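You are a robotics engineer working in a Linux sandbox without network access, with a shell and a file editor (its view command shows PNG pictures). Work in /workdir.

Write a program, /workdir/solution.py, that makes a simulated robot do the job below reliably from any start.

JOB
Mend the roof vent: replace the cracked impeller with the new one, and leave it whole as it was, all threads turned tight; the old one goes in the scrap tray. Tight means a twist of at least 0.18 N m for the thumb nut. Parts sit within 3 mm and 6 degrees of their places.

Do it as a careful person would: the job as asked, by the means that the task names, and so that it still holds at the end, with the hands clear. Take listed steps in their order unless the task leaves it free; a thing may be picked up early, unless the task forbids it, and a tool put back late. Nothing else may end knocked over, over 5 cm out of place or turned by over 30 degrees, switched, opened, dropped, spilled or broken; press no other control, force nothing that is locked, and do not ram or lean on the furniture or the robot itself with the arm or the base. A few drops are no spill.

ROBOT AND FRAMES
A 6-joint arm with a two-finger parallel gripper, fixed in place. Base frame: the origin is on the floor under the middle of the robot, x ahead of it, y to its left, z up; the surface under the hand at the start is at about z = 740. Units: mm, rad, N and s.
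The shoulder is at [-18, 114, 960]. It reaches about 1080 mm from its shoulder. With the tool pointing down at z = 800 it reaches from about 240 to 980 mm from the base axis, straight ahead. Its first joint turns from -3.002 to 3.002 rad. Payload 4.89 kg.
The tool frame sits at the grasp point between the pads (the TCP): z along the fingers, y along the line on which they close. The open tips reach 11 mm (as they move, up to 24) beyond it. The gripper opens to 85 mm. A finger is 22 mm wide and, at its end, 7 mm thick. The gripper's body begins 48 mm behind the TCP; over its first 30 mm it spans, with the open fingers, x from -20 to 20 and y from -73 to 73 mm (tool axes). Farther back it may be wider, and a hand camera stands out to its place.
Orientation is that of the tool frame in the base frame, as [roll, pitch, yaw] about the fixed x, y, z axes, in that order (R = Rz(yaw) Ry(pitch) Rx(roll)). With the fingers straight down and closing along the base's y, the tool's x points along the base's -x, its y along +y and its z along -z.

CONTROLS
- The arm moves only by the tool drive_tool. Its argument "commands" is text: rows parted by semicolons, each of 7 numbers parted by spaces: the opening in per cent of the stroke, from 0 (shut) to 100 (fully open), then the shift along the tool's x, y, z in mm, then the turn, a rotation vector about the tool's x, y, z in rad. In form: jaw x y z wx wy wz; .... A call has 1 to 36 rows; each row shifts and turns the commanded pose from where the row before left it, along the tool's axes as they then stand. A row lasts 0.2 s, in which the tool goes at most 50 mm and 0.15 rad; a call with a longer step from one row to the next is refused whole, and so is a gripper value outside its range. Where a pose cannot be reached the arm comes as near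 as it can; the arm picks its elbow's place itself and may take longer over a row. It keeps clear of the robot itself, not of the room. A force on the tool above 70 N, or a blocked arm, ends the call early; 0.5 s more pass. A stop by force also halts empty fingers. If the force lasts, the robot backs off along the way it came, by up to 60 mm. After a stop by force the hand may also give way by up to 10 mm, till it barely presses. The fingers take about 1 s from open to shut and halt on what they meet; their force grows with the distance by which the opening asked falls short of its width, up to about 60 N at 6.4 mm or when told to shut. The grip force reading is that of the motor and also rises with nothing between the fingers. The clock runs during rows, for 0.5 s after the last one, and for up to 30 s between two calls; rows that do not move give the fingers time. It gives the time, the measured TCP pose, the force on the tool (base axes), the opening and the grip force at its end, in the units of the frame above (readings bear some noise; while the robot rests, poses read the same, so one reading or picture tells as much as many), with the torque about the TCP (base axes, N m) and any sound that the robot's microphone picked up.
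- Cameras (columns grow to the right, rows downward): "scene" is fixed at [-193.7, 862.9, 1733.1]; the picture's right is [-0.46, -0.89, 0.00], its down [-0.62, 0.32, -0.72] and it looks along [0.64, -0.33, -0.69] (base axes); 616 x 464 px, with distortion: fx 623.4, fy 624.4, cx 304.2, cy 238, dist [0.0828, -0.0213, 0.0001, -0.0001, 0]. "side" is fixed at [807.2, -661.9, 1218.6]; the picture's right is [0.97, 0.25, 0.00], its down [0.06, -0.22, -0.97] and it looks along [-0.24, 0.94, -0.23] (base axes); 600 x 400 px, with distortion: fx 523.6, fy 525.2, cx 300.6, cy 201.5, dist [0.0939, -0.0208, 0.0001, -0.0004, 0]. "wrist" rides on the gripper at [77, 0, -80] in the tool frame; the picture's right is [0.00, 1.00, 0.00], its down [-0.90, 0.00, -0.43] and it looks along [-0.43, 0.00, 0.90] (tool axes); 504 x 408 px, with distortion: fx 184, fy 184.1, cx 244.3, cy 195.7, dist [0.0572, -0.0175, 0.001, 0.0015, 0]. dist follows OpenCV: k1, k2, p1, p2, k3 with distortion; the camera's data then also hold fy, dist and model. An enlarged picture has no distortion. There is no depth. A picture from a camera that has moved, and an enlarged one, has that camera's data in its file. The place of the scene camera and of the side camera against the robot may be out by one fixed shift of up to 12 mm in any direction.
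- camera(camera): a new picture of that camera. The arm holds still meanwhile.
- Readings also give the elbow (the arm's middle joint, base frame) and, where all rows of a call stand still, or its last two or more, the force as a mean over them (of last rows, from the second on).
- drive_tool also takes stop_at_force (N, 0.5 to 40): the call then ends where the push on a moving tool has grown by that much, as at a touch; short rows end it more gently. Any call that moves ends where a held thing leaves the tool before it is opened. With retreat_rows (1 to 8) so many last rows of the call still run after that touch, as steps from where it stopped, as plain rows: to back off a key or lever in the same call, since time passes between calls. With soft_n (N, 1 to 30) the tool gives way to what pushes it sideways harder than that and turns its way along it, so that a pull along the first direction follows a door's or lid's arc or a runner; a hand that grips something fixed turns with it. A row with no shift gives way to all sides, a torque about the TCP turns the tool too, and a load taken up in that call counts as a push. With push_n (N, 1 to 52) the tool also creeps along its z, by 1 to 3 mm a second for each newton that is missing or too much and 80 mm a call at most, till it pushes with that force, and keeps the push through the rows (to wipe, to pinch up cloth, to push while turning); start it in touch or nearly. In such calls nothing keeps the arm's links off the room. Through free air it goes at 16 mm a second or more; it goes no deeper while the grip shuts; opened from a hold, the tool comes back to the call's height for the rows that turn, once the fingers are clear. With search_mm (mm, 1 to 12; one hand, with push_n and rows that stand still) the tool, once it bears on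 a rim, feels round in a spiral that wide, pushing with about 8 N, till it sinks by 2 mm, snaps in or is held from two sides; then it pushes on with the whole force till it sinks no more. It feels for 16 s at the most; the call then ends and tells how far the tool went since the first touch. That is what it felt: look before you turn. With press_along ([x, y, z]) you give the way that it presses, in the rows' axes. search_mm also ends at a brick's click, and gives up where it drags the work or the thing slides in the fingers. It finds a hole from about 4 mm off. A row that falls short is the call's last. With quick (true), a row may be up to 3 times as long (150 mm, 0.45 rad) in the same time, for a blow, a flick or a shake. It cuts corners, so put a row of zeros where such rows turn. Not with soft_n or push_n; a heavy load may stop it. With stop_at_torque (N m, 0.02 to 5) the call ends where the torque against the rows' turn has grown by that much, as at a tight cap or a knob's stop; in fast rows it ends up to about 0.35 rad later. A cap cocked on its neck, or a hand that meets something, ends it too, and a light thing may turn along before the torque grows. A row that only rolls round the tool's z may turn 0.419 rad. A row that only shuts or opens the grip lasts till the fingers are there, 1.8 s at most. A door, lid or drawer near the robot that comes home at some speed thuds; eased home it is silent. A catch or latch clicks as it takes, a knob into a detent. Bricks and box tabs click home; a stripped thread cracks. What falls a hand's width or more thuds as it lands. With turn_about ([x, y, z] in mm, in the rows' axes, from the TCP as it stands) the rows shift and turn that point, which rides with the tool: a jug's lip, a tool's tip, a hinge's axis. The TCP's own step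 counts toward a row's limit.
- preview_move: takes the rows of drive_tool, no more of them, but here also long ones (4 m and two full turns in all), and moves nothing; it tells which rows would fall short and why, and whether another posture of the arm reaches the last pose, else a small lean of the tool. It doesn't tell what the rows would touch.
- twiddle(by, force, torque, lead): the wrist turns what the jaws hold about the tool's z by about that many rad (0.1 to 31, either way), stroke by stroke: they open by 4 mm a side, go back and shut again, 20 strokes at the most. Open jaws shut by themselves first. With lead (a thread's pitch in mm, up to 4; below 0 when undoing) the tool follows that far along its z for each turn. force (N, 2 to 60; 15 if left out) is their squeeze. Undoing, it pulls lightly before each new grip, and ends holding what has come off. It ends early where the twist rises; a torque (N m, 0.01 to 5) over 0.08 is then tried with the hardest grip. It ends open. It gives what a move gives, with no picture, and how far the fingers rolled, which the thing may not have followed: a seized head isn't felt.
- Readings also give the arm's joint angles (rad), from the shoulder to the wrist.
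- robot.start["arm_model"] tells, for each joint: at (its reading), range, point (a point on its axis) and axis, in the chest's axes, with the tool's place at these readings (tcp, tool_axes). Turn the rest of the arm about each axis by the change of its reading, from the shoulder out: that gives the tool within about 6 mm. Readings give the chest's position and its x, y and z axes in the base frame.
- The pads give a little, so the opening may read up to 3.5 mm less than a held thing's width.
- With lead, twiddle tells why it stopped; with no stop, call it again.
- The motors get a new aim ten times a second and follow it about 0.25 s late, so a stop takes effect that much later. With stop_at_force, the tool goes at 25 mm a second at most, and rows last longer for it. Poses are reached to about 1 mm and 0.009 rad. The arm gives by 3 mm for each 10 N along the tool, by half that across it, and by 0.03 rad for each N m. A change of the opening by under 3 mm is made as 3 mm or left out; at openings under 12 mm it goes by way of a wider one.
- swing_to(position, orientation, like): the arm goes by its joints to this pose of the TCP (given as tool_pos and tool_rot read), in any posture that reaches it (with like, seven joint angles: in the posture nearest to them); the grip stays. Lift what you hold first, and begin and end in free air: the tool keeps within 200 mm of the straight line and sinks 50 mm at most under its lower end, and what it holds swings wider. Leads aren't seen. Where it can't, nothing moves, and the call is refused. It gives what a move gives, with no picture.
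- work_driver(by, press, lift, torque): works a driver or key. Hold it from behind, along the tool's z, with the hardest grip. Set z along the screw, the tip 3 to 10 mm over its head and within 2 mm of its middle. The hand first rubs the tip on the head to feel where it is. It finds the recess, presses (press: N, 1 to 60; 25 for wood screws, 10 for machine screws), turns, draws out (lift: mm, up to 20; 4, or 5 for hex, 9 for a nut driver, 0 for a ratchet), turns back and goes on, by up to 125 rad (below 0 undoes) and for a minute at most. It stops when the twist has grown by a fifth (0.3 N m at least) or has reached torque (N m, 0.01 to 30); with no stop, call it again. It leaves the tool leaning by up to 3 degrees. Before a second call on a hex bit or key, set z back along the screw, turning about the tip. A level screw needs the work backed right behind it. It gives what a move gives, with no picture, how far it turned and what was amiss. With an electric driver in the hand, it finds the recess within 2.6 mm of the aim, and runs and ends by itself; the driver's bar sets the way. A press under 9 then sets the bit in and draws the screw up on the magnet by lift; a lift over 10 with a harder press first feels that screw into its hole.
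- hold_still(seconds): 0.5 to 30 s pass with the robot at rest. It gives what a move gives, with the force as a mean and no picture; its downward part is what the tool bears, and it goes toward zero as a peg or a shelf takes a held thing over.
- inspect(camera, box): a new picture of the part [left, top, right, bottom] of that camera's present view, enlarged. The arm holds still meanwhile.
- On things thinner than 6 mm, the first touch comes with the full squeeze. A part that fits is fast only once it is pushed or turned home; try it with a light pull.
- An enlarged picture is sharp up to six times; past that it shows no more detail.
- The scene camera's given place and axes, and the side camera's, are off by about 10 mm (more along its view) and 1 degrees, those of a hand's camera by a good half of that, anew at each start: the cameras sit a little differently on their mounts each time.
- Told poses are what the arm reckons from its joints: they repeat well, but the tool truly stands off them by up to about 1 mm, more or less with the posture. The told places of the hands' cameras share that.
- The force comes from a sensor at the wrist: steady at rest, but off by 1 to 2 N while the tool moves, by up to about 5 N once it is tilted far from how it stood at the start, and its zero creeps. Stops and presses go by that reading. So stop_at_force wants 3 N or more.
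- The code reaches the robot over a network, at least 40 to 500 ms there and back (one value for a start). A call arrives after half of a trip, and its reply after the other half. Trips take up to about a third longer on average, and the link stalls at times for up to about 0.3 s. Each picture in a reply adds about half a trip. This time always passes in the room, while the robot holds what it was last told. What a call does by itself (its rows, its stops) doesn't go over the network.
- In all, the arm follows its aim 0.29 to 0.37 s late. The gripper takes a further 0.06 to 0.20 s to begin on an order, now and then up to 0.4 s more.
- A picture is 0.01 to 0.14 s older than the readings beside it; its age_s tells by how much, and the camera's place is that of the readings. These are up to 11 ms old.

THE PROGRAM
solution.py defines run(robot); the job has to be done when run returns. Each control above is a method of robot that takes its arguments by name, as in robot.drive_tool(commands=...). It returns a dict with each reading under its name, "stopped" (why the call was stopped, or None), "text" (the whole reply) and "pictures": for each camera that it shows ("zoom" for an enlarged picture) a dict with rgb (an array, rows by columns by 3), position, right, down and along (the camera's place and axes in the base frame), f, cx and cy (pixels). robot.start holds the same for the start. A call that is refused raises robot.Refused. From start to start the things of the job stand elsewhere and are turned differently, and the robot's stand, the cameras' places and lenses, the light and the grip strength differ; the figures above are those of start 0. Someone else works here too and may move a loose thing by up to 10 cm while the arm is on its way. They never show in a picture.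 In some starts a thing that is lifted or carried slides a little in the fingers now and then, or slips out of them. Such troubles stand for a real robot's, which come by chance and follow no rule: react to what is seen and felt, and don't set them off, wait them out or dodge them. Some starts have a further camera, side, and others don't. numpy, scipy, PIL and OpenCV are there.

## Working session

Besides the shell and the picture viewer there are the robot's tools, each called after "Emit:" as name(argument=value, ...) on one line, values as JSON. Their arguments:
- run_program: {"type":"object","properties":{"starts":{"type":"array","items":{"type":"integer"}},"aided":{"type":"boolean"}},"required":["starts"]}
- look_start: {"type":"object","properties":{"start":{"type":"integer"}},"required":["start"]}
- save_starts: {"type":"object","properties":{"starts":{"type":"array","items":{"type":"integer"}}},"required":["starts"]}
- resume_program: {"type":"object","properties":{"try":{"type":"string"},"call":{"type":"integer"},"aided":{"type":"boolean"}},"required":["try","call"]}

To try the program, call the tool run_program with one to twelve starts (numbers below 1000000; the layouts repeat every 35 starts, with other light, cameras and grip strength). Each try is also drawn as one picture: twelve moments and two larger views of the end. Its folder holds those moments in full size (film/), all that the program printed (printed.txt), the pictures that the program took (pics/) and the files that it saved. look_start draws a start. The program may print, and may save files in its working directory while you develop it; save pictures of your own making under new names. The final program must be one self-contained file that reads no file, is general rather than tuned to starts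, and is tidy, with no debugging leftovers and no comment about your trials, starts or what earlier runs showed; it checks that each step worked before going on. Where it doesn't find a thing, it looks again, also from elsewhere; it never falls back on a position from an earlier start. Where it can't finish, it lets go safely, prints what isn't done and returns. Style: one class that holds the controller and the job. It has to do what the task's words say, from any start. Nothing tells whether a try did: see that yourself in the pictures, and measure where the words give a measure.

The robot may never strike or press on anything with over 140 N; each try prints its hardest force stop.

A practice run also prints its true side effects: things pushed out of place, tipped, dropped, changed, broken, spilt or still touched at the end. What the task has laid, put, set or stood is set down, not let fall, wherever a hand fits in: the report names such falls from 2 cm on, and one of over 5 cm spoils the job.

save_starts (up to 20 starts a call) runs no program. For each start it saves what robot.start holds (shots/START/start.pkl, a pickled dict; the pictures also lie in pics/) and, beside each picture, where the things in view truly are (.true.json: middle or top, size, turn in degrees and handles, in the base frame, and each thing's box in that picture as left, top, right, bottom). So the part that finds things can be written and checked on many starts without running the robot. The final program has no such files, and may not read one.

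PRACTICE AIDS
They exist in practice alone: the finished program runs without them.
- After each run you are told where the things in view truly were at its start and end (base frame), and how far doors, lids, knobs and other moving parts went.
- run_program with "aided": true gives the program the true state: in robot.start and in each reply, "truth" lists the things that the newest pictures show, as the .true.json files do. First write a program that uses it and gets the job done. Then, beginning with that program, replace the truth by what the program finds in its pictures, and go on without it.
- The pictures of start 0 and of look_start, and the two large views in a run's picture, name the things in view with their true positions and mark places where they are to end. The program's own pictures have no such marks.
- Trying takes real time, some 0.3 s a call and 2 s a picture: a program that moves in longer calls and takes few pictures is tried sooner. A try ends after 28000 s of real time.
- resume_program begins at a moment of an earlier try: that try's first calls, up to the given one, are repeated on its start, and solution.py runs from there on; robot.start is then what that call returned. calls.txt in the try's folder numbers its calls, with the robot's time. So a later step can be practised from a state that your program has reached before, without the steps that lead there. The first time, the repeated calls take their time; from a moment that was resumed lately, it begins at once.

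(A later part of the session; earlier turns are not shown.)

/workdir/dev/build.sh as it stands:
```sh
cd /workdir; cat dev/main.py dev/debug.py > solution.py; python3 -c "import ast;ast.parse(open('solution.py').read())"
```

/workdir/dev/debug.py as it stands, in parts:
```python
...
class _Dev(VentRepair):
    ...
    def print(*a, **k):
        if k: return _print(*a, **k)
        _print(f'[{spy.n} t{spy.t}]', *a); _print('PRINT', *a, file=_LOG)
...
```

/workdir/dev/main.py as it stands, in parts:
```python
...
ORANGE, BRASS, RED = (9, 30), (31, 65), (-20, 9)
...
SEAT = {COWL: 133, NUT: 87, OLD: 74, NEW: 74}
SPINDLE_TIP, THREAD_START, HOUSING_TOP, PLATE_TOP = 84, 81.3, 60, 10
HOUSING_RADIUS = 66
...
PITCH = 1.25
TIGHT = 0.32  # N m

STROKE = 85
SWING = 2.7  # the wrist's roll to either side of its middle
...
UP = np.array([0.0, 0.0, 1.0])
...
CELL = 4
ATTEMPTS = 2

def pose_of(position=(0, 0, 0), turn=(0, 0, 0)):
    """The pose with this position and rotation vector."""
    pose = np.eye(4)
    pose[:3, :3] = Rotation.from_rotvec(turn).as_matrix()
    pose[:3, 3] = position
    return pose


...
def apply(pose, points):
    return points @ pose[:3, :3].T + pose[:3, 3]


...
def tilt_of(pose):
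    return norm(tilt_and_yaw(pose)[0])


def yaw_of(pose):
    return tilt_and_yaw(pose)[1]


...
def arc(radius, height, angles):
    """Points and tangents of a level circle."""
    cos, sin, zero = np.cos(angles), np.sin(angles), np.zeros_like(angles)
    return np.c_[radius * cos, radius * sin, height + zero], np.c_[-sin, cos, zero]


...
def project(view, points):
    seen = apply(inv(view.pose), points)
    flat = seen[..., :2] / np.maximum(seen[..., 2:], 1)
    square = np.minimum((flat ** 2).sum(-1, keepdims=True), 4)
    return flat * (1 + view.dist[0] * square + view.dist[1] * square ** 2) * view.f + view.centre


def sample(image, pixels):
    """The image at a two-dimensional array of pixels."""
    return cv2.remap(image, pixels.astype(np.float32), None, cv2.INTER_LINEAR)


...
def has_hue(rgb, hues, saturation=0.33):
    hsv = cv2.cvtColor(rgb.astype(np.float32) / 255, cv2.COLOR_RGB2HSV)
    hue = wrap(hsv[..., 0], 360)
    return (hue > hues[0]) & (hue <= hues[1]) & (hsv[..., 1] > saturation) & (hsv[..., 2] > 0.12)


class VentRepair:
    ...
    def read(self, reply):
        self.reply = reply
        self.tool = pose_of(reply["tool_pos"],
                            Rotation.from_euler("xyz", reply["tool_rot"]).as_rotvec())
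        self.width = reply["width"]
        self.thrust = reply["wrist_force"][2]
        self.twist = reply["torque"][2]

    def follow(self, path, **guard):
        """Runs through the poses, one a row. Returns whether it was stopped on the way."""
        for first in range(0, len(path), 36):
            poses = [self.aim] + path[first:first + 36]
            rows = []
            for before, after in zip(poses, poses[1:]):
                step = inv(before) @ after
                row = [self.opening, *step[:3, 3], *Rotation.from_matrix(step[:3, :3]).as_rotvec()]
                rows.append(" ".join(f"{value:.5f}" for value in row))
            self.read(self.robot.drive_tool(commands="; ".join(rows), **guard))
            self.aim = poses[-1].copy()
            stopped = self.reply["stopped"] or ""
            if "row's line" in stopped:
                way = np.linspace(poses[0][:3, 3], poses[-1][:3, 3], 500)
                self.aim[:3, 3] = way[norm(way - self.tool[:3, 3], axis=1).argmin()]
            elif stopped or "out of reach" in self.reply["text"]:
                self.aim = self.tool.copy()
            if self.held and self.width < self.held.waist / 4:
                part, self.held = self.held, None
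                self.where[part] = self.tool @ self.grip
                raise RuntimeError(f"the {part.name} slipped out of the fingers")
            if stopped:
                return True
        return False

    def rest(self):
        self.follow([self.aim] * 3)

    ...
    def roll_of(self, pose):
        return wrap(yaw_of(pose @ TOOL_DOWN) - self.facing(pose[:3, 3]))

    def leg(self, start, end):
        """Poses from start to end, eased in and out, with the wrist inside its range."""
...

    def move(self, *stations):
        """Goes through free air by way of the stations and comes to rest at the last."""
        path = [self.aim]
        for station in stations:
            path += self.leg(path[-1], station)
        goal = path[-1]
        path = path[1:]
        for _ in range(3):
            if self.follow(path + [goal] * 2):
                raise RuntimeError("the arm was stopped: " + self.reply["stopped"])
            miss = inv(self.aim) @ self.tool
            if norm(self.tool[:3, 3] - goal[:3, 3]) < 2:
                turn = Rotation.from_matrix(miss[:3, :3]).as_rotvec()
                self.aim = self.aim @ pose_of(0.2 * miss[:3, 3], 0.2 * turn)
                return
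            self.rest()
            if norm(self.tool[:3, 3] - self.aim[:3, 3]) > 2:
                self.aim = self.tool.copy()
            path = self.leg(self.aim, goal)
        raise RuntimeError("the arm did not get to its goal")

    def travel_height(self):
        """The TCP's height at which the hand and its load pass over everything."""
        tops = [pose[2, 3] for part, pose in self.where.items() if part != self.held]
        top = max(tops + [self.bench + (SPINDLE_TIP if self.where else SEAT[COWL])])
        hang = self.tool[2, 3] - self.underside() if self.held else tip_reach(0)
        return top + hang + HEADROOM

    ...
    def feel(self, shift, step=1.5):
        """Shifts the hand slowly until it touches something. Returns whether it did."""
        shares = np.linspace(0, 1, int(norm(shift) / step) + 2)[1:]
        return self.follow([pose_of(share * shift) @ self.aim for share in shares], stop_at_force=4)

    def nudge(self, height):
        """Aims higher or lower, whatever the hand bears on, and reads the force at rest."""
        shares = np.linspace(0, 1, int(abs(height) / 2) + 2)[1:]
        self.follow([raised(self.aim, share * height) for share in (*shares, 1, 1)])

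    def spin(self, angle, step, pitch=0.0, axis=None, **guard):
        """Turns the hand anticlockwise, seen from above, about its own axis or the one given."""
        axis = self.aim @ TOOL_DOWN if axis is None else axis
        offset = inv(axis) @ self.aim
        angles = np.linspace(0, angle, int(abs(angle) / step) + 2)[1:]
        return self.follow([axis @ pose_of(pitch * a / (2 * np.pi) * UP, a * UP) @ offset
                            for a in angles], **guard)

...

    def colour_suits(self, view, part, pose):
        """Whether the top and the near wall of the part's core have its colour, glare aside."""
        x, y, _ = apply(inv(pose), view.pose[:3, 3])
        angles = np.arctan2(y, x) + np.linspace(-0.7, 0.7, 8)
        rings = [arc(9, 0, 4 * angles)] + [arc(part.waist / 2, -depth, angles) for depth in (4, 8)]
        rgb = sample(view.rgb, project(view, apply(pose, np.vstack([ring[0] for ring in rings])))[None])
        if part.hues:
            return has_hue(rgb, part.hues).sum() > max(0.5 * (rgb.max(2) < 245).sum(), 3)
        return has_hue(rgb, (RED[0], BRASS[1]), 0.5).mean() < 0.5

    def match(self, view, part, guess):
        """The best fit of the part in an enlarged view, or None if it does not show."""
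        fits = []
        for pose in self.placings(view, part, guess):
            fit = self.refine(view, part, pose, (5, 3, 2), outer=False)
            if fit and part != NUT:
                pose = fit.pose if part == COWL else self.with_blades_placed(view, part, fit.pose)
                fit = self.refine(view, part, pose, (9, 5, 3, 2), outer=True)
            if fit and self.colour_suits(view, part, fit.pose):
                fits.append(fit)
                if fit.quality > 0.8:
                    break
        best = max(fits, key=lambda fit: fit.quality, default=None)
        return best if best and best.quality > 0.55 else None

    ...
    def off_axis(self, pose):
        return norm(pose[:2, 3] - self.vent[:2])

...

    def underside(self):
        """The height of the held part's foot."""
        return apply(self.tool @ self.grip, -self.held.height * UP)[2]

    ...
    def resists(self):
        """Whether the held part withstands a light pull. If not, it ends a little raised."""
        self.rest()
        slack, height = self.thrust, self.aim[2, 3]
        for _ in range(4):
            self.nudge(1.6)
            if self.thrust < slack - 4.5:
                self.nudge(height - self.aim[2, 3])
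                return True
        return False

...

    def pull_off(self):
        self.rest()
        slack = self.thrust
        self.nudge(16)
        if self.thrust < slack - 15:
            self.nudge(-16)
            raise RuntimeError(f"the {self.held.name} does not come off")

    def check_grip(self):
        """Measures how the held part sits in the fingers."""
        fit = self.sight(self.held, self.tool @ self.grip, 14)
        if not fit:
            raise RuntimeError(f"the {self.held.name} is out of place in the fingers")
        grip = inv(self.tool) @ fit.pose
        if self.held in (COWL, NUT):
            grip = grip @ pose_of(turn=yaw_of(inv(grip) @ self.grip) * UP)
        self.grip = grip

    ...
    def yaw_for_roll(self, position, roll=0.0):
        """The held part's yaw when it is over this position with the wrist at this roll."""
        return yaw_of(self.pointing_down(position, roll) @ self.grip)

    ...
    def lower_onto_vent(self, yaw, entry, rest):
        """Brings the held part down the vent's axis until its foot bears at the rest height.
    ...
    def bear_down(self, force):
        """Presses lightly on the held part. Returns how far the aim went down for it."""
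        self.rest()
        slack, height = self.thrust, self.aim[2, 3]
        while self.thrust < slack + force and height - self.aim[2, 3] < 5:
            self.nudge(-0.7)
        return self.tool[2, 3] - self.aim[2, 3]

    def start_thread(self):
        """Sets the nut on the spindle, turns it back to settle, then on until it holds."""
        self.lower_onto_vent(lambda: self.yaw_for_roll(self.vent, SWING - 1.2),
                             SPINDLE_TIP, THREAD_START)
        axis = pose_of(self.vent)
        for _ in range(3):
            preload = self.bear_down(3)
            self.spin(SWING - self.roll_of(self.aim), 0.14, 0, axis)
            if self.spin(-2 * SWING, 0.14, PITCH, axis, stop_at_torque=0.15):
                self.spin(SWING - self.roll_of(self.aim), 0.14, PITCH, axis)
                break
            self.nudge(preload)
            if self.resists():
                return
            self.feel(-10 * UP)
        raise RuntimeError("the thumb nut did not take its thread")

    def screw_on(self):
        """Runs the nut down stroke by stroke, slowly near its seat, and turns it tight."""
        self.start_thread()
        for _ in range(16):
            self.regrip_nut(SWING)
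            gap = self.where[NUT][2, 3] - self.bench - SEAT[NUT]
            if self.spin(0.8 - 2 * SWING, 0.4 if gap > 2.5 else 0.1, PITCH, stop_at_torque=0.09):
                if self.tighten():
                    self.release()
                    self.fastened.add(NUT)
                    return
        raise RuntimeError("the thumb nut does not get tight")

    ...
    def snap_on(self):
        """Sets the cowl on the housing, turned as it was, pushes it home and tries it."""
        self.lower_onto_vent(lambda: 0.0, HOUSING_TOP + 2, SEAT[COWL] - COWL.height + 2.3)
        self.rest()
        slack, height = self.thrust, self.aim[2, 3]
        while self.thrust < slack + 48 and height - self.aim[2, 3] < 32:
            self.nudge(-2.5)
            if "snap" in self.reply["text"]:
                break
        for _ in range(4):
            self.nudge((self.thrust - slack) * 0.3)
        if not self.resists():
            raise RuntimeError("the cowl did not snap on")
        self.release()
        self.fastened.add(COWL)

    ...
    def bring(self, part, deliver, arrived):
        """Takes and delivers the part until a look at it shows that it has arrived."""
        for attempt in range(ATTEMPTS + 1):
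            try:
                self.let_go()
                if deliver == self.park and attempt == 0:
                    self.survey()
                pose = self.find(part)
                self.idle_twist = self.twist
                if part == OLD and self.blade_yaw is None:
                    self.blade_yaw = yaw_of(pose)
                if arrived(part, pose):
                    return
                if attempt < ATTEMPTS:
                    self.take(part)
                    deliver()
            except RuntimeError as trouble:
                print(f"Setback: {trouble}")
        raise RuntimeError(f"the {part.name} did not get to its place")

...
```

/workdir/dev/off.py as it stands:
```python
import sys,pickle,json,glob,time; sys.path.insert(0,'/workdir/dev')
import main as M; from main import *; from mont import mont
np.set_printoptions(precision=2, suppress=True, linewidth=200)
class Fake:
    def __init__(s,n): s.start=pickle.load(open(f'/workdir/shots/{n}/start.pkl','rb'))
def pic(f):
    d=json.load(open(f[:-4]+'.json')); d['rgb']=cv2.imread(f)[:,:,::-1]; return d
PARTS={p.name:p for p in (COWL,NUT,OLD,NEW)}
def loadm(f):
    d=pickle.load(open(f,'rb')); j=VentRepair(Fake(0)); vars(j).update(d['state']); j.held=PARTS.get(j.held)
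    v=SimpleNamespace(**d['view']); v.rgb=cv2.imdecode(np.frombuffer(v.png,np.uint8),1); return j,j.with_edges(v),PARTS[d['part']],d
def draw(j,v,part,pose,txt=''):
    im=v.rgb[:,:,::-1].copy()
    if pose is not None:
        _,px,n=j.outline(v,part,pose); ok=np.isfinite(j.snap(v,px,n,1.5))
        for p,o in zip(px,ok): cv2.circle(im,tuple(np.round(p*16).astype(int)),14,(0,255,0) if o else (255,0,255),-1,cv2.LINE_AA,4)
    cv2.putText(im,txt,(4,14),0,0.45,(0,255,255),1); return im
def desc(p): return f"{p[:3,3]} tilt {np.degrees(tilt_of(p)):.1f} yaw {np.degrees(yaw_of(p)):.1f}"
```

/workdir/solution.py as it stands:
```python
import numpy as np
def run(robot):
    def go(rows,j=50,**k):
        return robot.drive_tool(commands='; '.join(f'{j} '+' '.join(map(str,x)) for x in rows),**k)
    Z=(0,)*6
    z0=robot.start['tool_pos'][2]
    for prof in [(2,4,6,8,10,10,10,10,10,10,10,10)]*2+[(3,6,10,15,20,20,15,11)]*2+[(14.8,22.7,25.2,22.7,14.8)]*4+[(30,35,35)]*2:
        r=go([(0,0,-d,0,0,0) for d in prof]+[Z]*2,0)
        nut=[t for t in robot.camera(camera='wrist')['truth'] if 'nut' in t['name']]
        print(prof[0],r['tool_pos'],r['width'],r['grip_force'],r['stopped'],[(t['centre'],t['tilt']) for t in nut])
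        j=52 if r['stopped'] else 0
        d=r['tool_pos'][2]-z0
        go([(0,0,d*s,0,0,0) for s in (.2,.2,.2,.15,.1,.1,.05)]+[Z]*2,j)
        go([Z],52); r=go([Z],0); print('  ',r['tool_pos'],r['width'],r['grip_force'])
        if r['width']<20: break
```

```bash
cd /workdir; for r in 015_start1 015_start2; do sed -n '/BRING new impeller/,/BRING thumb nut screw/p' runs/$r/log.txt | grep -E 'MATCH|GRIP' | cut -c1-220; grep -E 'start_thread/(spin|lower|nudge)|tighten' runs/$r/log.txt | cut -c1-170; done; sed -n '/BRING cowl snap/,$p' runs/015_start2/log.txt | cut -c1-200 | tail -42
```

```text
  MATCH#18 160 new impeller wrist held=False guess [358.18 722.16 778.  ] -> q 0.89 n 225 [357.5  739.91 778.84] tilt 0.1 yaw 17.9 cpu 0.5 TRUE [357.0, 739.0] 778.0 tilt 0 yaw -54.0
  MATCH#19 162 new impeller wrist held=False guess [357.5  739.91 778.84] -> q 0.92 n 225 [357.22 740.47 777.67] tilt 0.2 yaw 17.6 cpu 0.5 TRUE [357.0, 739.0] 778.0 tilt 0 yaw -54.0
  MATCH#20 168 new impeller wrist held=True guess [492.14 612.55 880.67] -> q 0.89 n 171 [492.19 612.65 880.6 ] tilt 0.4 yaw 26.8 cpu 0.5 TRUE [492.0, 611.0] 881.0 tilt 0 yaw -45.0
  GRIP new impeller pos [ 0.24 -0.06  7.8 ] change [-0.12 -0.01  0.07] rot [-0.19  0.17 -0.12]
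  MATCH#21 176 new impeller wrist held=False guess [492.36 612.58 813.8 ] -> q 0.85 n 206 [492.23 612.47 813.61] tilt 0.1 yaw 26.9 cpu 0.5 TRUE [493.0, 611.0] 814.0 tilt 0 yaw -45.0
187 t345.7 start_thread/lower_onto_vent/move [491.4, 612.2, 854.3] [3.131, 0.01, -0.862] F [-0.1, 0.1, -0.4] Tz 0.0 w 27.2
188 t347.8 start_thread/lower_onto_vent/feel [491.7, 612.1, 846.6] [3.131, 0.009, -0.862] F [0.3, -0.9, -0.4] Tz -0.01 w 27.2 stopped in row 7: the force on the tool chan
193 t355.7 screw_on/start_thread/spin [491.6, 611.4, 845.2] [3.133, 0.008, 0.321] F [-0.8, 3.0, 0.1] Tz -0.56 w 27.7
194 t363.7 screw_on/start_thread/spin [491.5, 611.5, 844.1] [3.136, 0.012, 1.635] F [-3.1, -0.2, -1.6] Tz 0.01 w 27.7
195 t365.1 screw_on/start_thread/spin [491.5, 611.5, 844.1] [3.138, 0.012, 1.218] F [-3.4, -0.5, -2.3] Tz 0.01 w 27.7
196 t366.6 screw_on/start_thread/nudge [491.5, 611.5, 844.1] [3.138, 0.012, 1.216] F [-2.9, 0.4, -6.3] Tz -0.02 w 27.7
242 t491.3 screw_on/tighten/spin [491.5, 612.0, 838.7] [3.142, 0.0, 1.983] F [0.1, 0.1, 2.5] Tz 0.02 w 27.7
243 t492.2 screw_on/tighten/spin [491.5, 612.0, 838.7] [3.142, 0.0, 1.939] F [0.0, -0.8, 2.6] Tz 0.09 w 27.2
244 t493.2 screw_on/tighten/spin [491.5, 612.0, 838.7] [-3.142, 0.0, 1.916] F [0.2, -0.9, 2.6] Tz 0.16 w 27.2
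245 t494.1 screw_on/tighten/spin [491.5, 612.1, 838.6] [-3.141, 0.0, 1.895] F [0.1, -0.3, 2.7] Tz 0.2 w 27.2
246 t495.1 screw_on/tighten/spin [491.5, 612.1, 838.6] [3.14, 0.0, 1.868] F [-0.4, -0.4, 2.5] Tz 0.28 w 27.2
247 t496.1 screw_on/tighten/spin [491.5, 612.1, 838.6] [3.14, -0.002, 1.843] F [-0.6, -0.1, 2.7] Tz 0.32 w 26.9
329 t651.5 start_thread/lower_onto_vent/move [492.5, 611.1, 856.8] [-3.14, 0.002, -0.862] F [-0.3, 0.0, -0.6] Tz -0.02 w 27.2
330 t653.6 start_thread/lower_onto_vent/feel [492.2, 610.8, 847.8] [3.142, 0.002, -0.862] F [-0.4, -0.4, 0.5] Tz -0.01 w 27.2 stopped in row 8: the force on the tool chan
334 t660.2 screw_on/start_thread/spin [493.3, 612.1, 846.7] [-3.138, 0.004, 0.314] F [-0.8, 1.2, 0.3] Tz -0.59 w 27.7
335 t668.2 screw_on/start_thread/spin [491.8, 612.5, 845.8] [-3.135, 0.003, 1.632] F [-4.9, -1.5, -2.3] Tz 0.01 w 27.2
336 t669.6 screw_on/start_thread/spin [492.1, 612.4, 845.7] [-3.138, 0.006, 1.221] F [-3.4, -1.2, -2.1] Tz 0.01 w 27.2
337 t670.9 screw_on/start_thread/nudge [492.1, 612.4, 845.7] [-3.138, 0.006, 1.22] F [-3.6, -0.8, -4.1] Tz -0.04 w 27.2
387 t801.3 screw_on/tighten/spin [492.7, 611.8, 840.4] [3.14, 0.0, 0.174] F [-0.2, -0.3, 0.2] Tz 0.49 w 27.2
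  MATCH#19 180 new impeller wrist held=False guess [537.36 708.83 777.9 ] -> q 0.94 n 227 [536.61 723.82 778.07] tilt 0.3 yaw -27.3 cpu 0.5 TRUE [538.0, 726.0] 778.0 tilt 0 yaw 45.0
  MATCH#20 182 new impeller wrist held=False guess [536.61 723.82 778.07] -> q 0.89 n 220 [537.19 724.45 777.37] tilt 0.2 yaw -27.3 cpu 0.5 TRUE [538.0, 726.0] 778.0 tilt 0 yaw 45.0
  MATCH#21 188 new impeller wrist held=True guess [703.35 611.   879.97] -> q 0.91 n 173 [703.44 610.3  879.62] tilt 0.2 yaw -45.0 cpu 0.6 TRUE [705.0, 612.0] 881.0 tilt 0 yaw 27.0
  GRIP new impeller pos [ 0.02 -0.26  7.88] change [ 0.28 -0.65  0.35] rot [ 0.16 -0.09  0.17]
  MATCH#22 196 new impeller wrist held=False guess [703.34 611.   813.22] -> q 0.84 n 202 [703.75 610.89 813.53] tilt 0.2 yaw -45.0 cpu 0.5 TRUE [705.0, 612.0] 814.0 tilt 0 yaw 27.0
207 t376.6 start_thread/lower_onto_vent/move [703.7, 610.4, 854.9] [-3.128, 0.005, -1.03] F [0.0, 0.3, -1.2] Tz -0.01 w 27.2
208 t378.5 start_thread/lower_onto_vent/feel [704.2, 610.4, 847.3] [-3.129, 0.004, -1.03] F [0.6, 0.5, -0.5] Tz -0.01 w 27.2 stopped in row 7: the force on the tool chang
213 t386.7 screw_on/start_thread/spin [704.2, 611.3, 846.2] [-3.13, 0.005, 0.15] F [0.7, 0.1, 2.3] Tz -0.58 w 27.6
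214 t394.6 screw_on/start_thread/spin [704.1, 612.1, 845.1] [-3.126, 0.009, 1.47] F [0.2, -0.5, -1.0] Tz 0.03 w 27.6
215 t396.0 screw_on/start_thread/spin [704.3, 611.9, 845.0] [-3.126, 0.009, 1.054] F [-0.4, 0.2, -0.9] Tz 0.02 w 27.6
216 t397.5 screw_on/start_thread/nudge [704.3, 611.9, 845.0] [-3.126, 0.009, 1.054] F [-0.9, -0.1, -6.0] Tz -0.01 w 27.6
259 t516.2 screw_on/tighten/spin [703.8, 611.5, 840.8] [-3.14, 0.0, 1.815] F [-1.3, 0.2, 0.6] Tz 0.24 w 27.6
260 t517.2 screw_on/tighten/spin [703.8, 611.6, 840.8] [-3.14, -0.002, 1.791] F [-0.8, 0.5, 0.9] Tz 0.22 w 27.6
261 t518.1 screw_on/tighten/spin [703.7, 611.6, 840.8] [-3.14, 0.0, 1.763] F [-0.6, 0.0, -0.1] Tz 0.14 w 27.6
262 t519.0 screw_on/tighten/spin [703.7, 611.6, 840.8] [-3.14, -0.002, 1.74] F [0.2, 0.5, 0.4] Tz 0.23 w 27.2
263 t520.0 screw_on/tighten/spin [703.7, 611.7, 840.8] [-3.14, -0.002, 1.716] F [-0.7, -0.1, -0.6] Tz 0.3 w 27.2
264 t520.9 screw_on/tighten/spin [703.7, 611.7, 840.8] [-3.14, -0.002, 1.691] F [-0.1, 0.0, 0.0] Tz 0.35 w 27.2
344 t672.0 start_thread/lower_onto_vent/move [703.0, 611.6, 858.0] [-3.135, 0.009, -1.028] F [-0.7, -0.3, -0.6] Tz 0.0 w 27.6
345 t674.1 start_thread/lower_onto_vent/feel [703.1, 611.7, 849.4] [-3.135, 0.007, -1.028] F [0.8, -0.9, 0.1] Tz 0.0 w 27.6 stopped in row 8: the force on the tool change
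350 t682.0 screw_on/start_thread/spin [702.3, 611.4, 848.0] [-3.135, 0.007, 0.152] F [-0.2, -0.7, 1.4] Tz -0.48 w 26.8
351 t689.9 screw_on/start_thread/spin [703.2, 610.2, 846.9] [-3.138, 0.01, 1.466] F [3.2, 1.4, -0.3] Tz 0.03 w 26.8
352 t691.2 screw_on/start_thread/spin [702.7, 610.4, 846.8] [-3.138, 0.011, 1.047] F [2.2, -1.7, -2.0] Tz 0.03 w 26.8
353 t692.7 screw_on/start_thread/nudge [702.7, 610.4, 846.8] [-3.138, 0.011, 1.046] F [4.0, 1.5, -5.6] Tz 0.03 w 26.8
399 t819.4 screw_on/tighten/spin [703.6, 611.4, 838.9] [3.138, 0.0, 1.826] F [-0.5, -0.3, -0.9] Tz 0.25 w 27.2
400 t820.3 screw_on/tighten/spin [703.6, 611.4, 838.9] [3.138, 0.0, 1.801] F [-0.7, 0.0, 0.1] Tz 0.36 w 27.2
==== BRING cowl snap_on call 445
446 t889.5 let_go/rise/move [699.5, 608.4, 883.1] [-3.131, 0.419, -2.531] F [-1.3, -1.1, 0.2] Tz -0.01 w 45.2
447 t890.4 bring/find/jaws [699.5, 608.4, 883.1] [-3.131, 0.419, -2.531] F [-1.1, -1.0, 0.3] Tz -0.01 w 45.2
448 t893.6 examine/travel/move [563.8, 427.3, 874.2] [3.141, 0.003, -2.639] F [-0.5, 0.0, -1.5] Tz -0.01 w 45.2
  MATCH#50 449 cowl wrist held=False guess [563.81 427.26 824.68] -> q 0.97 n 178 [563.78 427.05 824.65] tilt 0.0 yaw -6.4 cpu 0.2 TRUE [564.0, 428.0] 825.0 tilt 0 yaw -51.0
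450 t895.6 take/grasp/move [563.6, 427.4, 855.6] [3.141, 0.003, -2.639] F [-0.7, -0.9, -0.6] Tz 0.0 w 45.2
451 t898.5 take/grasp/feel [564.0, 427.8, 829.7] [3.141, 0.003, -2.639] F [-0.3, -0.5, -1.0] Tz -0.01 w 45.2
452 t900.0 grasp/close_on/jaws [563.9, 427.8, 829.9] [3.141, 0.003, -2.639] F [-0.7, -0.4, -0.9] Tz 0.0 w 29.6
453 t902.2 take/rise/move [563.6, 427.7, 933.1] [3.141, 0.003, -2.639] F [-0.4, -0.6, -2.7] Tz -0.01 w 29.6
454 t905.3 lower_onto_vent/travel/move [703.7, 611.5, 932.0] [3.138, 0.0, -2.527] F [-0.6, -1.0, -0.9] Tz -0.01 w 29.6
  MATCH#51 455 cowl wrist held=True guess [703.64 610.75 926.75] -> q 0.89 n 142 [703.55 611.27 926.72] tilt 0.4 yaw 0.0 cpu 0.2 TRUE [704.0, 612.0] 928.0 tilt 0 yaw -45.0
  GRIP cowl pos [ 0.25 -0.12  5.28] change [-0.23  0.47  0.04] rot [ 0.12  0.25 -0.  ]
456 t907.6 snap_on/lower_onto_vent/move [704.0, 611.5, 897.1] [-3.14, 0.007, -2.527] F [-1.5, -0.2, -2.0] Tz 0.0 w 29.6
457 t911.3 snap_on/lower_onto_vent/feel [704.0, 611.8, 879.5] [-3.14, 0.009, -2.527] F [-0.9, -1.0, 0.1] Tz 0.0 w 29.6 stopped in row 14: the force on the tool changed by as much as was asked; t
458 t912.9 bring/snap_on/rest [704.0, 611.8, 879.5] [-3.14, 0.009, -2.527] F [-1.1, -0.8, -0.2] Tz -0.01 w 29.6
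459 t914.5 bring/snap_on/nudge [704.0, 611.6, 879.3] [-3.141, 0.01, -2.527] F [-2.4, -0.8, 2.7] Tz -0.01 w 29.6
460 t916.1 bring/snap_on/nudge [703.9, 611.6, 879.2] [-3.141, 0.01, -2.527] F [-3.0, -1.3, 5.8] Tz 0.0 w 29.6
461 t917.6 bring/snap_on/nudge [703.9, 611.6, 879.2] [-3.141, 0.012, -2.527] F [-3.3, -1.6, 10.9] Tz -0.01 w 29.6
462 t919.2 bring/snap_on/nudge [703.9, 611.6, 879.1] [-3.141, 0.012, -2.527] F [-3.5, -1.6, 14.4] Tz -0.01 w 29.6
463 t920.7 bring/snap_on/nudge [703.9, 611.6, 879.1] [-3.141, 0.012, -2.527] F [-3.6, -2.0, 18.0] Tz 0.0 w 29.6
464 t922.2 bring/snap_on/nudge [703.9, 611.6, 879.1] [-3.141, 0.012, -2.527] F [-3.9, -2.1, 22.8] Tz -0.01 w 29.6
465 t923.7 bring/snap_on/nudge [703.9, 611.6, 879.0] [-3.141, 0.012, -2.527] F [-4.3, -2.0, 26.3] Tz 0.0 w 29.6
466 t925.3 bring/snap_on/nudge [703.9, 611.6, 879.0] [-3.141, 0.014, -2.527] F [-4.8, -2.7, 31.2] Tz 0.0 w 29.6
467 t926.8 bring/snap_on/nudge [704.0, 611.5, 878.6] [-3.141, 0.014, -2.527] F [-5.2, -2.8, 34.2] Tz -0.01 w 29.6
468 t928.3 bring/snap_on/nudge [703.4, 611.4, 877.9] [-3.141, 0.016, -2.527] F [-8.5, -5.3, 36.1] Tz 0.0 w 29.6 heard: snap
469 t930.6 bring/snap_on/nudge [703.4, 611.4, 877.9] [-3.141, 0.016, -2.527] F [-5.1, -3.2, 18.8] Tz -0.01 w 29.6
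470 t932.4 bring/snap_on/nudge [703.4, 611.4, 877.9] [-3.141, 0.016, -2.527] F [-4.2, -2.7, 9.1] Tz -0.01 w 29.6
471 t933.9 bring/snap_on/nudge [703.4, 611.4, 877.9] [-3.141, 0.014, -2.527] F [-3.6, -2.5, 4.0] Tz -0.01 w 29.6
472 t935.2 bring/snap_on/nudge [703.4, 611.4, 877.9] [3.142, 0.012, -2.527] F [-3.3, -2.3, 2.2] Tz -0.01 w 29.6
473 t936.6 snap_on/resists/rest [703.5, 611.4, 877.9] [3.142, 0.012, -2.527] F [-3.3, -2.0, 2.3] Tz -0.01 w 29.6
474 t937.9 snap_on/resists/nudge [703.5, 611.4, 877.9] [3.142, 0.012, -2.527] F [-2.6, -1.7, -1.0] Tz 0.01 w 29.6
475 t939.2 snap_on/resists/nudge [703.5, 611.5, 877.9] [3.142, 0.011, -2.527] F [-2.5, -1.9, -3.0] Tz 0.0 w 29.6
476 t940.7 snap_on/resists/nudge [703.5, 611.5, 877.9] [3.142, 0.011, -2.527] F [-2.7, -1.8, 2.0] Tz 0.01 w 29.6
477 t942.9 snap_on/release/jaws [703.3, 611.4, 877.9] [3.142, 0.012, -2.527] F [-0.6, 0.0, -0.7] Tz 0.0 w 44.4
478 t944.6 let_go/rise/move [703.8, 611.5, 911.9] [3.138, 0.003, -2.527] F [-0.8, -0.6, -0.9] Tz -0.01 w 44.4
479 t945.6 bring/find/jaws [703.8, 611.5, 911.9] [3.138, 0.003, -2.527] F [-0.9, -0.3, -0.8] Tz -0.02 w 44.4
480 t947.1 examine/travel/move [703.9, 611.6, 922.5] [-3.138, 0.0, -2.536] F [-0.6, 0.0, -0.6] Tz -0.01 w 44.4
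  MATCH#52 481 cowl wrist held=False guess [703.41 611.28 872.61] -> q 0.95 n 178 [703.4  610.83 872.94] tilt 0.1 yaw -0.0 cpu 0.2 TRUE [704.0, 612.0] 873.0 tilt 0 yaw -45.0
482 t950.4 _run_code/travel/move [558.4, 473.0, 1020.4] [-3.138, 0.002, -2.576] F [-0.7, -0.1, -0.8] Tz 0.0 w 44.4
PRINT done
```

```bash
cd /workdir; python3 - <<'EOF'
s=open('dev/main.py').read()
def rep(a,b,n=1):
    global s
    assert s.count(a)>=1,a
    s=s.replace(a,b)
def block(a,b,new):
    global s
    i=s.index(a); k=s.index(b,i); s=s[:i]+new+s[k:]
block('    def move(self','    def travel_height','''    def move(self, *stations):
        """Goes through free air by way of the stations and comes to rest at the last."""
        path = [self.aim]
        for station in stations:
            path += self.leg(path[-1], station)
        goal, path = path[-1], path[1:]
        for tolerance in (1.4, 1.4, 3):
            if self.follow(path + [goal] * 2):
                raise RuntimeError("the arm was stopped: " + self.reply["stopped"])
            miss = inv(goal) @ self.tool
            turn = Rotation.from_matrix(miss[:3, :3]).as_rotvec()
            if norm(miss[:3, 3]) < tolerance and norm(turn) < 0.01 * tolerance:
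                self.aim = goal @ pose_of(0.2 * miss[:3, 3], 0.2 * turn)
                return
            self.rest()
            self.aim = self.tool.copy()
            path = self.leg(self.aim, goal)
        raise RuntimeError("the arm did not get to its goal")

''')
block('    def colour_suits','    def match(self','''    def colour_suits(self, view, part, pose):
        """Whether the part's core has its colour; the top may glare, the wall may mirror."""
        def colours(radius, height, spread):
            points = arc(radius, height, np.arctan2(y, x) + np.linspace(-spread, spread, 12))[0]
            return sample(view.rgb, project(view, apply(pose, points))[None])

        x, y, _ = apply(inv(pose), view.pose[:3, 3])
        top, wall = colours(9, 0, 3), colours(part.waist / 2, -5, 0.7)
        vivid = has_hue(np.hstack([top, wall]), (RED[0], BRASS[1]), 0.5).mean() > 0.4
        if part.hues:
            return vivid and (has_hue(top, part.hues) | (top.max(2) > 245)).mean() > 0.5
        return not vivid

''')
block('    def pull_off','    def check_grip','''    def pull_off(self):
        """Pulls harder step by step until the held part comes up."""
        self.rest()
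        slack, start = self.thrust, self.aim[2, 3]
        while self.thrust > slack - PUSH_LIMIT and self.aim[2, 3] < start + 42:
            self.nudge(7)
            if self.tool[2, 3] > start + 5 and self.thrust > slack - 8:
                return
        self.nudge(start - self.aim[2, 3])
        raise RuntimeError(f"the {self.held.name} does not come off")

''')
rep('TIGHT = 0.32  # N m\n','TIGHT = 0.32  # N m\nPUSH_LIMIT = 52  # N\n')
rep('while self.thrust < slack + 48 and height - self.aim[2, 3] < 32:\n            self.nudge(-2.5)','while self.thrust < slack + PUSH_LIMIT and height - self.aim[2, 3] < 42:\n            self.nudge(-3.5)')
rep('''        for _ in range(4):
            self.nudge((self.thrust - slack) * 0.3)
''','''        self.nudge(self.tool[2, 3] - self.aim[2, 3])
''')
block('    def start_thread','    def screw_on','''    def start_thread(self):
        """Sets the nut on the spindle and turns it under a light push until it holds."""
        self.lower_onto_vent(lambda: self.yaw_for_roll(self.vent, SWING - 0.1),
                             SPINDLE_TIP, THREAD_START)
        for _ in range(3):
            preload = self.bear_down(3)
            if self.spin(-SWING - self.roll_of(self.aim), 0.14, PITCH, pose_of(self.vent),
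                         stop_at_torque=0.15):
                break
            self.nudge(preload)
            if self.resists():
                return
            self.spin(SWING - self.roll_of(self.aim), 0.14, 0, pose_of(self.vent))
            self.feel(-10 * UP)
        raise RuntimeError("the thumb nut did not take its thread")

''')
rep('''                part, self.held = self.held, None
                self.where[part] = self.tool @ self.grip
                raise''','''                part, self.held = self.held, None
                self.where[part] = self.landing(part, self.tool @ self.grip)
                raise''')
rep('''    def underside(self):''','''    def landing(self, part, pose):
        """Where a part that falls from this pose is likeliest to end."""
        top = SEAT[part] if self.off_axis(pose) < HOUSING_RADIUS else part.height
        return pose_of((*pose[:2, 3], self.bench + top), yaw_of(pose) * UP)

    def underside(self):''')
rep('''                if attempt < ATTEMPTS:
''','''                if attempt:
                    print(f"Taking the {part.name} again")
                if attempt < ATTEMPTS:
''')
rep('ATTEMPTS = 2','ATTEMPTS = 5')
open('dev/main.py','w').write(s)
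EOF
cat > dev/ev.py <<'EOF'
from off import *
import os
from multiprocessing import Pool
# re-match all dumps of the given runs; show errors against the truth
def one(f):
    cv2.setNumThreads(1)
    j,v,part,d=loadm(f); tr=d['truth']
    if not tr: return None
    T=np.array([*tr['centre'][:2],tr['foot_top_z'][1]])
    px=project(v,T); inside=(px>40).all() and (px<np.array(v.rgb.shape[1::-1])-40).all()
    near=norm(d['guess'][:3,3]-T)<45 and inside
    fit=j.match(v,part,d['guess'])
    return f[14:],part.name,bool(j.held),v.camera,near,j.vent is not None,fit and fit.quality,fit and fit.pose[:3,3]-T,fit and np.degrees(tilt_of(fit.pose)),tr['tilt']
if __name__=='__main__':
    fs=sorted(f for r in sys.argv[1:] for f in glob.glob(f'/workdir/runs/{r}*/m*.pkl'))
    R=[r for r in Pool(os.cpu_count()).map(one,fs) if r]
    from collections import defaultdict
    G=defaultdict(list)
    for f,n,h,cam,near,cal,q,e,t,tt in R:
        if near and q is None: print('MISS',f,n,h,cam,tt)
        elif q is not None and norm(e)>(4 if cal and near and cam=='wrist' else 45): print('BAD',f,n,h,cam,round(q,2),e,round(t,1),tt)
        elif near and cal: G[n,h].append((q,*e,abs(t-tt)))
    for k,a in sorted(G.items()):
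        a=np.array(a); print(k,len(a),'q min/med',a[:,0].min().round(2),np.median(a[:,0]).round(2),'mean',a[:,1:].mean(0),'max',abs(a[:,1:]).max(0))
    print(len(R),'negatives',sum(not r[4] for r in R))
EOF
nproc; cd dev; time OMP_NUM_THREADS=1 python3 ev.py 014 015; cd ..; sh dev/build.sh
```

```text
2
BAD 014_start0/m083.pkl cracked impeller False scene 0.59 [ 230.3  -411.46  -50.02] 36.2 0
BAD 014_start0/m099.pkl cracked impeller False wrist 0.58 [-231.85  364.94   66.51] 31.5 0
BAD 014_start0/m150.pkl cracked impeller False scene 0.64 [ 255.5  -427.05  -70.17] 31.4 0
BAD 014_start0/m184.pkl cracked impeller False scene 0.62 [ 210.47 -397.54  -31.82] 36.3 0
BAD 014_start0/m216.pkl cracked impeller False scene 0.61 [ 272.01 -442.5   -86.99] 37.3 0
BAD 015_start2/m028.pkl thumb nut False wrist 0.65 [ 392.78 -350.88  -74.01] 0.0 0
('cowl', False) 15 q min/med 0.94 0.96 mean [ 0.02 -0.39 -0.08  0.06] max [1.03 1.2  0.79 0.13]
('cowl', True) 7 q min/med 0.86 0.89 mean [ 0.27 -0.01 -0.8   0.42] max [1.11 1.29 1.28 0.61]
('cracked impeller', False) 21 q min/med 0.72 0.79 mean [-0.45  1.1   0.04  0.19] max [2.08 2.07 1.14 0.33]
('cracked impeller', True) 5 q min/med 0.81 0.88 mean [-1.07  1.12 -0.41  0.28] max [1.66 2.38 1.06 0.56]
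('new impeller', False) 12 q min/med 0.83 0.89 mean [ 0.27 -0.52 -0.02  0.16] max [2.18 2.18 1.21 0.26]
('new impeller', True) 4 q min/med 0.87 0.9 mean [ 0.18 -0.38 -0.88  0.22] max [1.56 1.7  1.38 0.43]
('thumb nut', False) 29 q min/med 0.81 0.92 mean [ 0.04 -0.13 -0.29  0.44] max [1.27 1.15 1.19 1.07]
('thumb nut', True) 10 q min/med 0.78 0.87 mean [ 0.3  -0.   -0.39  0.5 ] max [1.28 1.28 0.9  1.11]
421 negatives 278
real	3m11.432s
user	6m11.281s
sys	0m1.714s
```

Emit:
run_program(starts=[4,5,6,7,8,9,10,11,12,13], aided=true)

```text
start 4: the program ran to its end; ended at 540 s after 286 calls; force stops 0; side effects: none; picture: runs/020_start4/film.png
truly, at the start (base frame, mm): new impeller middle [558.0, 758.0, 759.0], turned 161.0 degrees; vent cowl middle [704.0, 612.0, 831.0], turned -45.0 degrees; cracked impeller middle [705.0, 611.0, 795.0], turned -45.0 degrees; scrap top [831.0, 470.0, 744.0], turned -45.0 degrees
truly, at the end (base frame, mm): new impeller middle [702.0, 612.0, 795.0], turned 171.0 degrees; vent cowl middle [704.0, 612.0, 831.0], turned -44.0 degrees; cracked impeller middle [829.0, 471.0, 763.0], turned -54.0 degrees; scrap top [831.0, 470.0, 744.0], turned -45.0 degrees; scrap tray middle [831.0, 470.0, 755.0], turned -45.0 degrees
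[34 t65.5] Setback: the cowl slipped out of the fingers
[38 t70.1] Taking the cowl again
[132 t241.3] Setback: the thumb nut slipped out of the fingers
[286 t540.1] done

start 5: the program ran to its end; ended at 617 s after 280 calls; force stops 0; side effects: none; picture: runs/020_start5/film.png
truly, at the start (base frame, mm): new impeller middle [450.0, 483.0, 759.0], turned 97.0 degrees; vent cowl middle [668.0, 506.0, 831.0], turned -45.0 degrees; cracked impeller middle [669.0, 505.0, 795.0], turned -45.0 degrees; scrap top [795.0, 364.0, 744.0], turned -45.0 degrees
truly, at the end (base frame, mm): new impeller middle [668.0, 507.0, 795.0], turned 98.0 degrees; vent cowl middle [668.0, 506.0, 831.0], turned -45.0 degrees; cracked impeller middle [797.0, 361.0, 763.0], turned -58.0 degrees; scrap top [795.0, 364.0, 744.0], turned -45.0 degrees; scrap tray middle [795.0, 364.0, 755.0], turned -45.0 degrees
[280 t616.7] done

start 6: the program ran to its end; ended at 580 s after 287 calls; force stops 0; side effects: none; picture: runs/020_start6/film.png
truly, at the start (base frame, mm): new impeller middle [510.0, 722.0, 759.0], turned -9.0 degrees; vent cowl middle [668.0, 647.0, 831.0], turned -45.0 degrees; cracked impeller middle [669.0, 646.0, 795.0], turned -45.0 degrees; scrap top [795.0, 506.0, 744.0], turned -45.0 degrees
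truly, at the end (base frame, mm): new impeller middle [669.0, 647.0, 795.0], turned -46.0 degrees; vent cowl middle [668.0, 647.0, 831.0], turned -44.0 degrees; cracked impeller middle [798.0, 503.0, 763.0], turned -53.0 degrees; scrap top [795.0, 506.0, 744.0], turned -45.0 degrees; scrap tray middle [795.0, 506.0, 755.0], turned -45.0 degrees
[287 t580.4] done

start 7: the program ran to its end; ended at 570 s after 283 calls; force stops 0; side effects: none; picture: runs/020_start7/film.png
truly, at the start (base frame, mm): new impeller middle [509.0, 692.0, 759.0], turned 0.0 degrees; vent cowl middle [704.0, 612.0, 831.0], turned -45.0 degrees; cracked impeller middle [705.0, 611.0, 795.0], turned -45.0 degrees; scrap top [831.0, 470.0, 744.0], turned -45.0 degrees
truly, at the end (base frame, mm): new impeller middle [705.0, 611.0, 795.0], turned -45.0 degrees; vent cowl middle [704.0, 612.0, 831.0], turned -45.0 degrees; cracked impeller middle [832.0, 466.0, 763.0], turned -57.0 degrees; scrap top [831.0, 470.0, 744.0], turned -45.0 degrees; scrap tray middle [831.0, 470.0, 755.0], turned -45.0 degrees
[283 t569.9] done

start 8: the program ran to its end; ended at 619 s after 285 calls; force stops 0; side effects: none; picture: runs/020_start8/film.png
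truly, at the start (base frame, mm): new impeller middle [529.0, 699.0, 759.0], turned 96.0 degrees; vent cowl middle [703.0, 612.0, 831.0], turned -45.0 degrees; cracked impeller middle [704.0, 611.0, 795.0], turned -45.0 degrees; scrap top [831.0, 471.0, 744.0], turned -45.0 degrees
truly, at the end (base frame, mm): new impeller middle [703.0, 613.0, 795.0], turned 99.0 degrees; vent cowl middle [703.0, 612.0, 831.0], turned -44.0 degrees; cracked impeller middle [829.0, 471.0, 763.0], turned -56.0 degrees; scrap top [831.0, 471.0, 744.0], turned -45.0 degrees; scrap tray middle [831.0, 471.0, 755.0], turned -45.0 degrees
[285 t618.5] done

start 9: the program ran to its end; ended at 553 s after 278 calls; force stops 0; side effects: none; picture: runs/020_start9/film.png
truly, at the start (base frame, mm): new impeller middle [538.0, 691.0, 759.0], turned 29.0 degrees; vent cowl middle [703.0, 612.0, 831.0], turned -45.0 degrees; cracked impeller middle [704.0, 611.0, 795.0], turned -45.0 degrees; scrap top [831.0, 471.0, 744.0], turned -45.0 degrees
truly, at the end (base frame, mm): new impeller middle [705.0, 613.0, 795.0], turned 27.0 degrees; vent cowl middle [703.0, 612.0, 831.0], turned -44.0 degrees; cracked impeller middle [828.0, 471.0, 763.0], turned -56.0 degrees; scrap top [831.0, 471.0, 744.0], turned -45.0 degrees; scrap tray middle [831.0, 471.0, 755.0], turned -45.0 degrees
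[278 t552.7] done

start 10: the program ran to its end; ended at 587 s after 284 calls; force stops 0; side effects: none; picture: runs/020_start10/film.png
truly, at the start (base frame, mm): new impeller middle [362.0, 549.0, 759.0], turned 41.0 degrees; vent cowl middle [598.0, 647.0, 831.0], turned -45.0 degrees; cracked impeller middle [598.0, 646.0, 795.0], turned -45.0 degrees; scrap top [725.0, 506.0, 744.0], turned -45.0 degrees
truly, at the end (base frame, mm): new impeller middle [599.0, 648.0, 795.0], turned 27.0 degrees; vent cowl middle [598.0, 647.0, 831.0], turned -45.0 degrees; cracked impeller middle [727.0, 502.0, 763.0], turned -58.0 degrees; scrap top [725.0, 506.0, 744.0], turned -45.0 degrees; scrap tray middle [725.0, 506.0, 755.0], turned -45.0 degrees; lock collar middle [792.0, 354.0, 748.0], turned -45.0 degrees
[284 t587.4] done

start 11: the program ran to its end; ended at 634 s after 282 calls; force stops 0; side effects: none; picture: runs/020_start11/film.png
truly, at the start (base frame, mm): new impeller middle [452.0, 632.0, 759.0], turned -104.0 degrees; vent cowl middle [598.0, 506.0, 831.0], turned -45.0 degrees; cracked impeller middle [598.0, 505.0, 795.0], turned -45.0 degrees; scrap top [725.0, 364.0, 744.0], turned -45.0 degrees
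truly, at the end (base frame, mm): new impeller middle [597.0, 505.0, 795.0], turned -117.0 degrees; vent cowl middle [598.0, 506.0, 831.0], turned -45.0 degrees; cracked impeller middle [723.0, 365.0, 763.0], turned -59.0 degrees; scrap top [725.0, 364.0, 744.0], turned -45.0 degrees; scrap tray middle [725.0, 364.0, 755.0], turned -45.0 degrees
[282 t634.0] done

start 12: the program ran to its end; ended at 580 s after 303 calls; force stops 0; side effects: none; picture: runs/020_start12/film.png
truly, at the start (base frame, mm): new impeller middle [500.0, 657.0, 759.0], turned 37.0 degrees; vent cowl middle [668.0, 577.0, 831.0], turned -45.0 degrees; cracked impeller middle [669.0, 576.0, 795.0], turned -45.0 degrees; scrap top [795.0, 435.0, 744.0], turned -45.0 degrees
truly, at the end (base frame, mm): new impeller middle [669.0, 576.0, 795.0], turned -45.0 degrees; vent cowl middle [668.0, 577.0, 831.0], turned -43.0 degrees; cracked impeller middle [797.0, 432.0, 763.0], turned -54.0 degrees; scrap top [795.0, 435.0, 744.0], turned -45.0 degrees; scrap tray middle [795.0, 435.0, 755.0], turned -45.0 degrees
[41 t78.5] Setback: the cowl slipped out of the fingers
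[42 t79.5] Setback: the arm was stopped: stopped in row 3: the held thing left the tool; the commanded pose is now the measured one
[169 t296.4] Setback: the new impeller slipped out of the fingers
[184 t322.2] Taking the new impeller again
[303 t579.6] done

start 13: the program ran to its end; ended at 549 s after 284 calls; force stops 0; side effects: none; picture: runs/020_start13/film.png
truly, at the start (base frame, mm): new impeller middle [406.0, 784.0, 759.0], turned 25.0 degrees; vent cowl middle [527.0, 647.0, 831.0], turned -45.0 degrees; cracked impeller middle [528.0, 646.0, 795.0], turned -45.0 degrees; scrap top [654.0, 506.0, 744.0], turned -45.0 degrees
truly, at the end (base frame, mm): new impeller middle [528.0, 648.0, 795.0], turned 27.0 degrees; vent cowl middle [527.0, 647.0, 831.0], turned -45.0 degrees; cracked impeller middle [656.0, 503.0, 763.0], turned -59.0 degrees; scrap top [654.0, 506.0, 744.0], turned -45.0 degrees; scrap tray middle [654.0, 506.0, 755.0], turned -45.0 degrees; lock collar middle [721.0, 354.0, 748.0], turned -45.0 degrees
[284 t548.9] done
```

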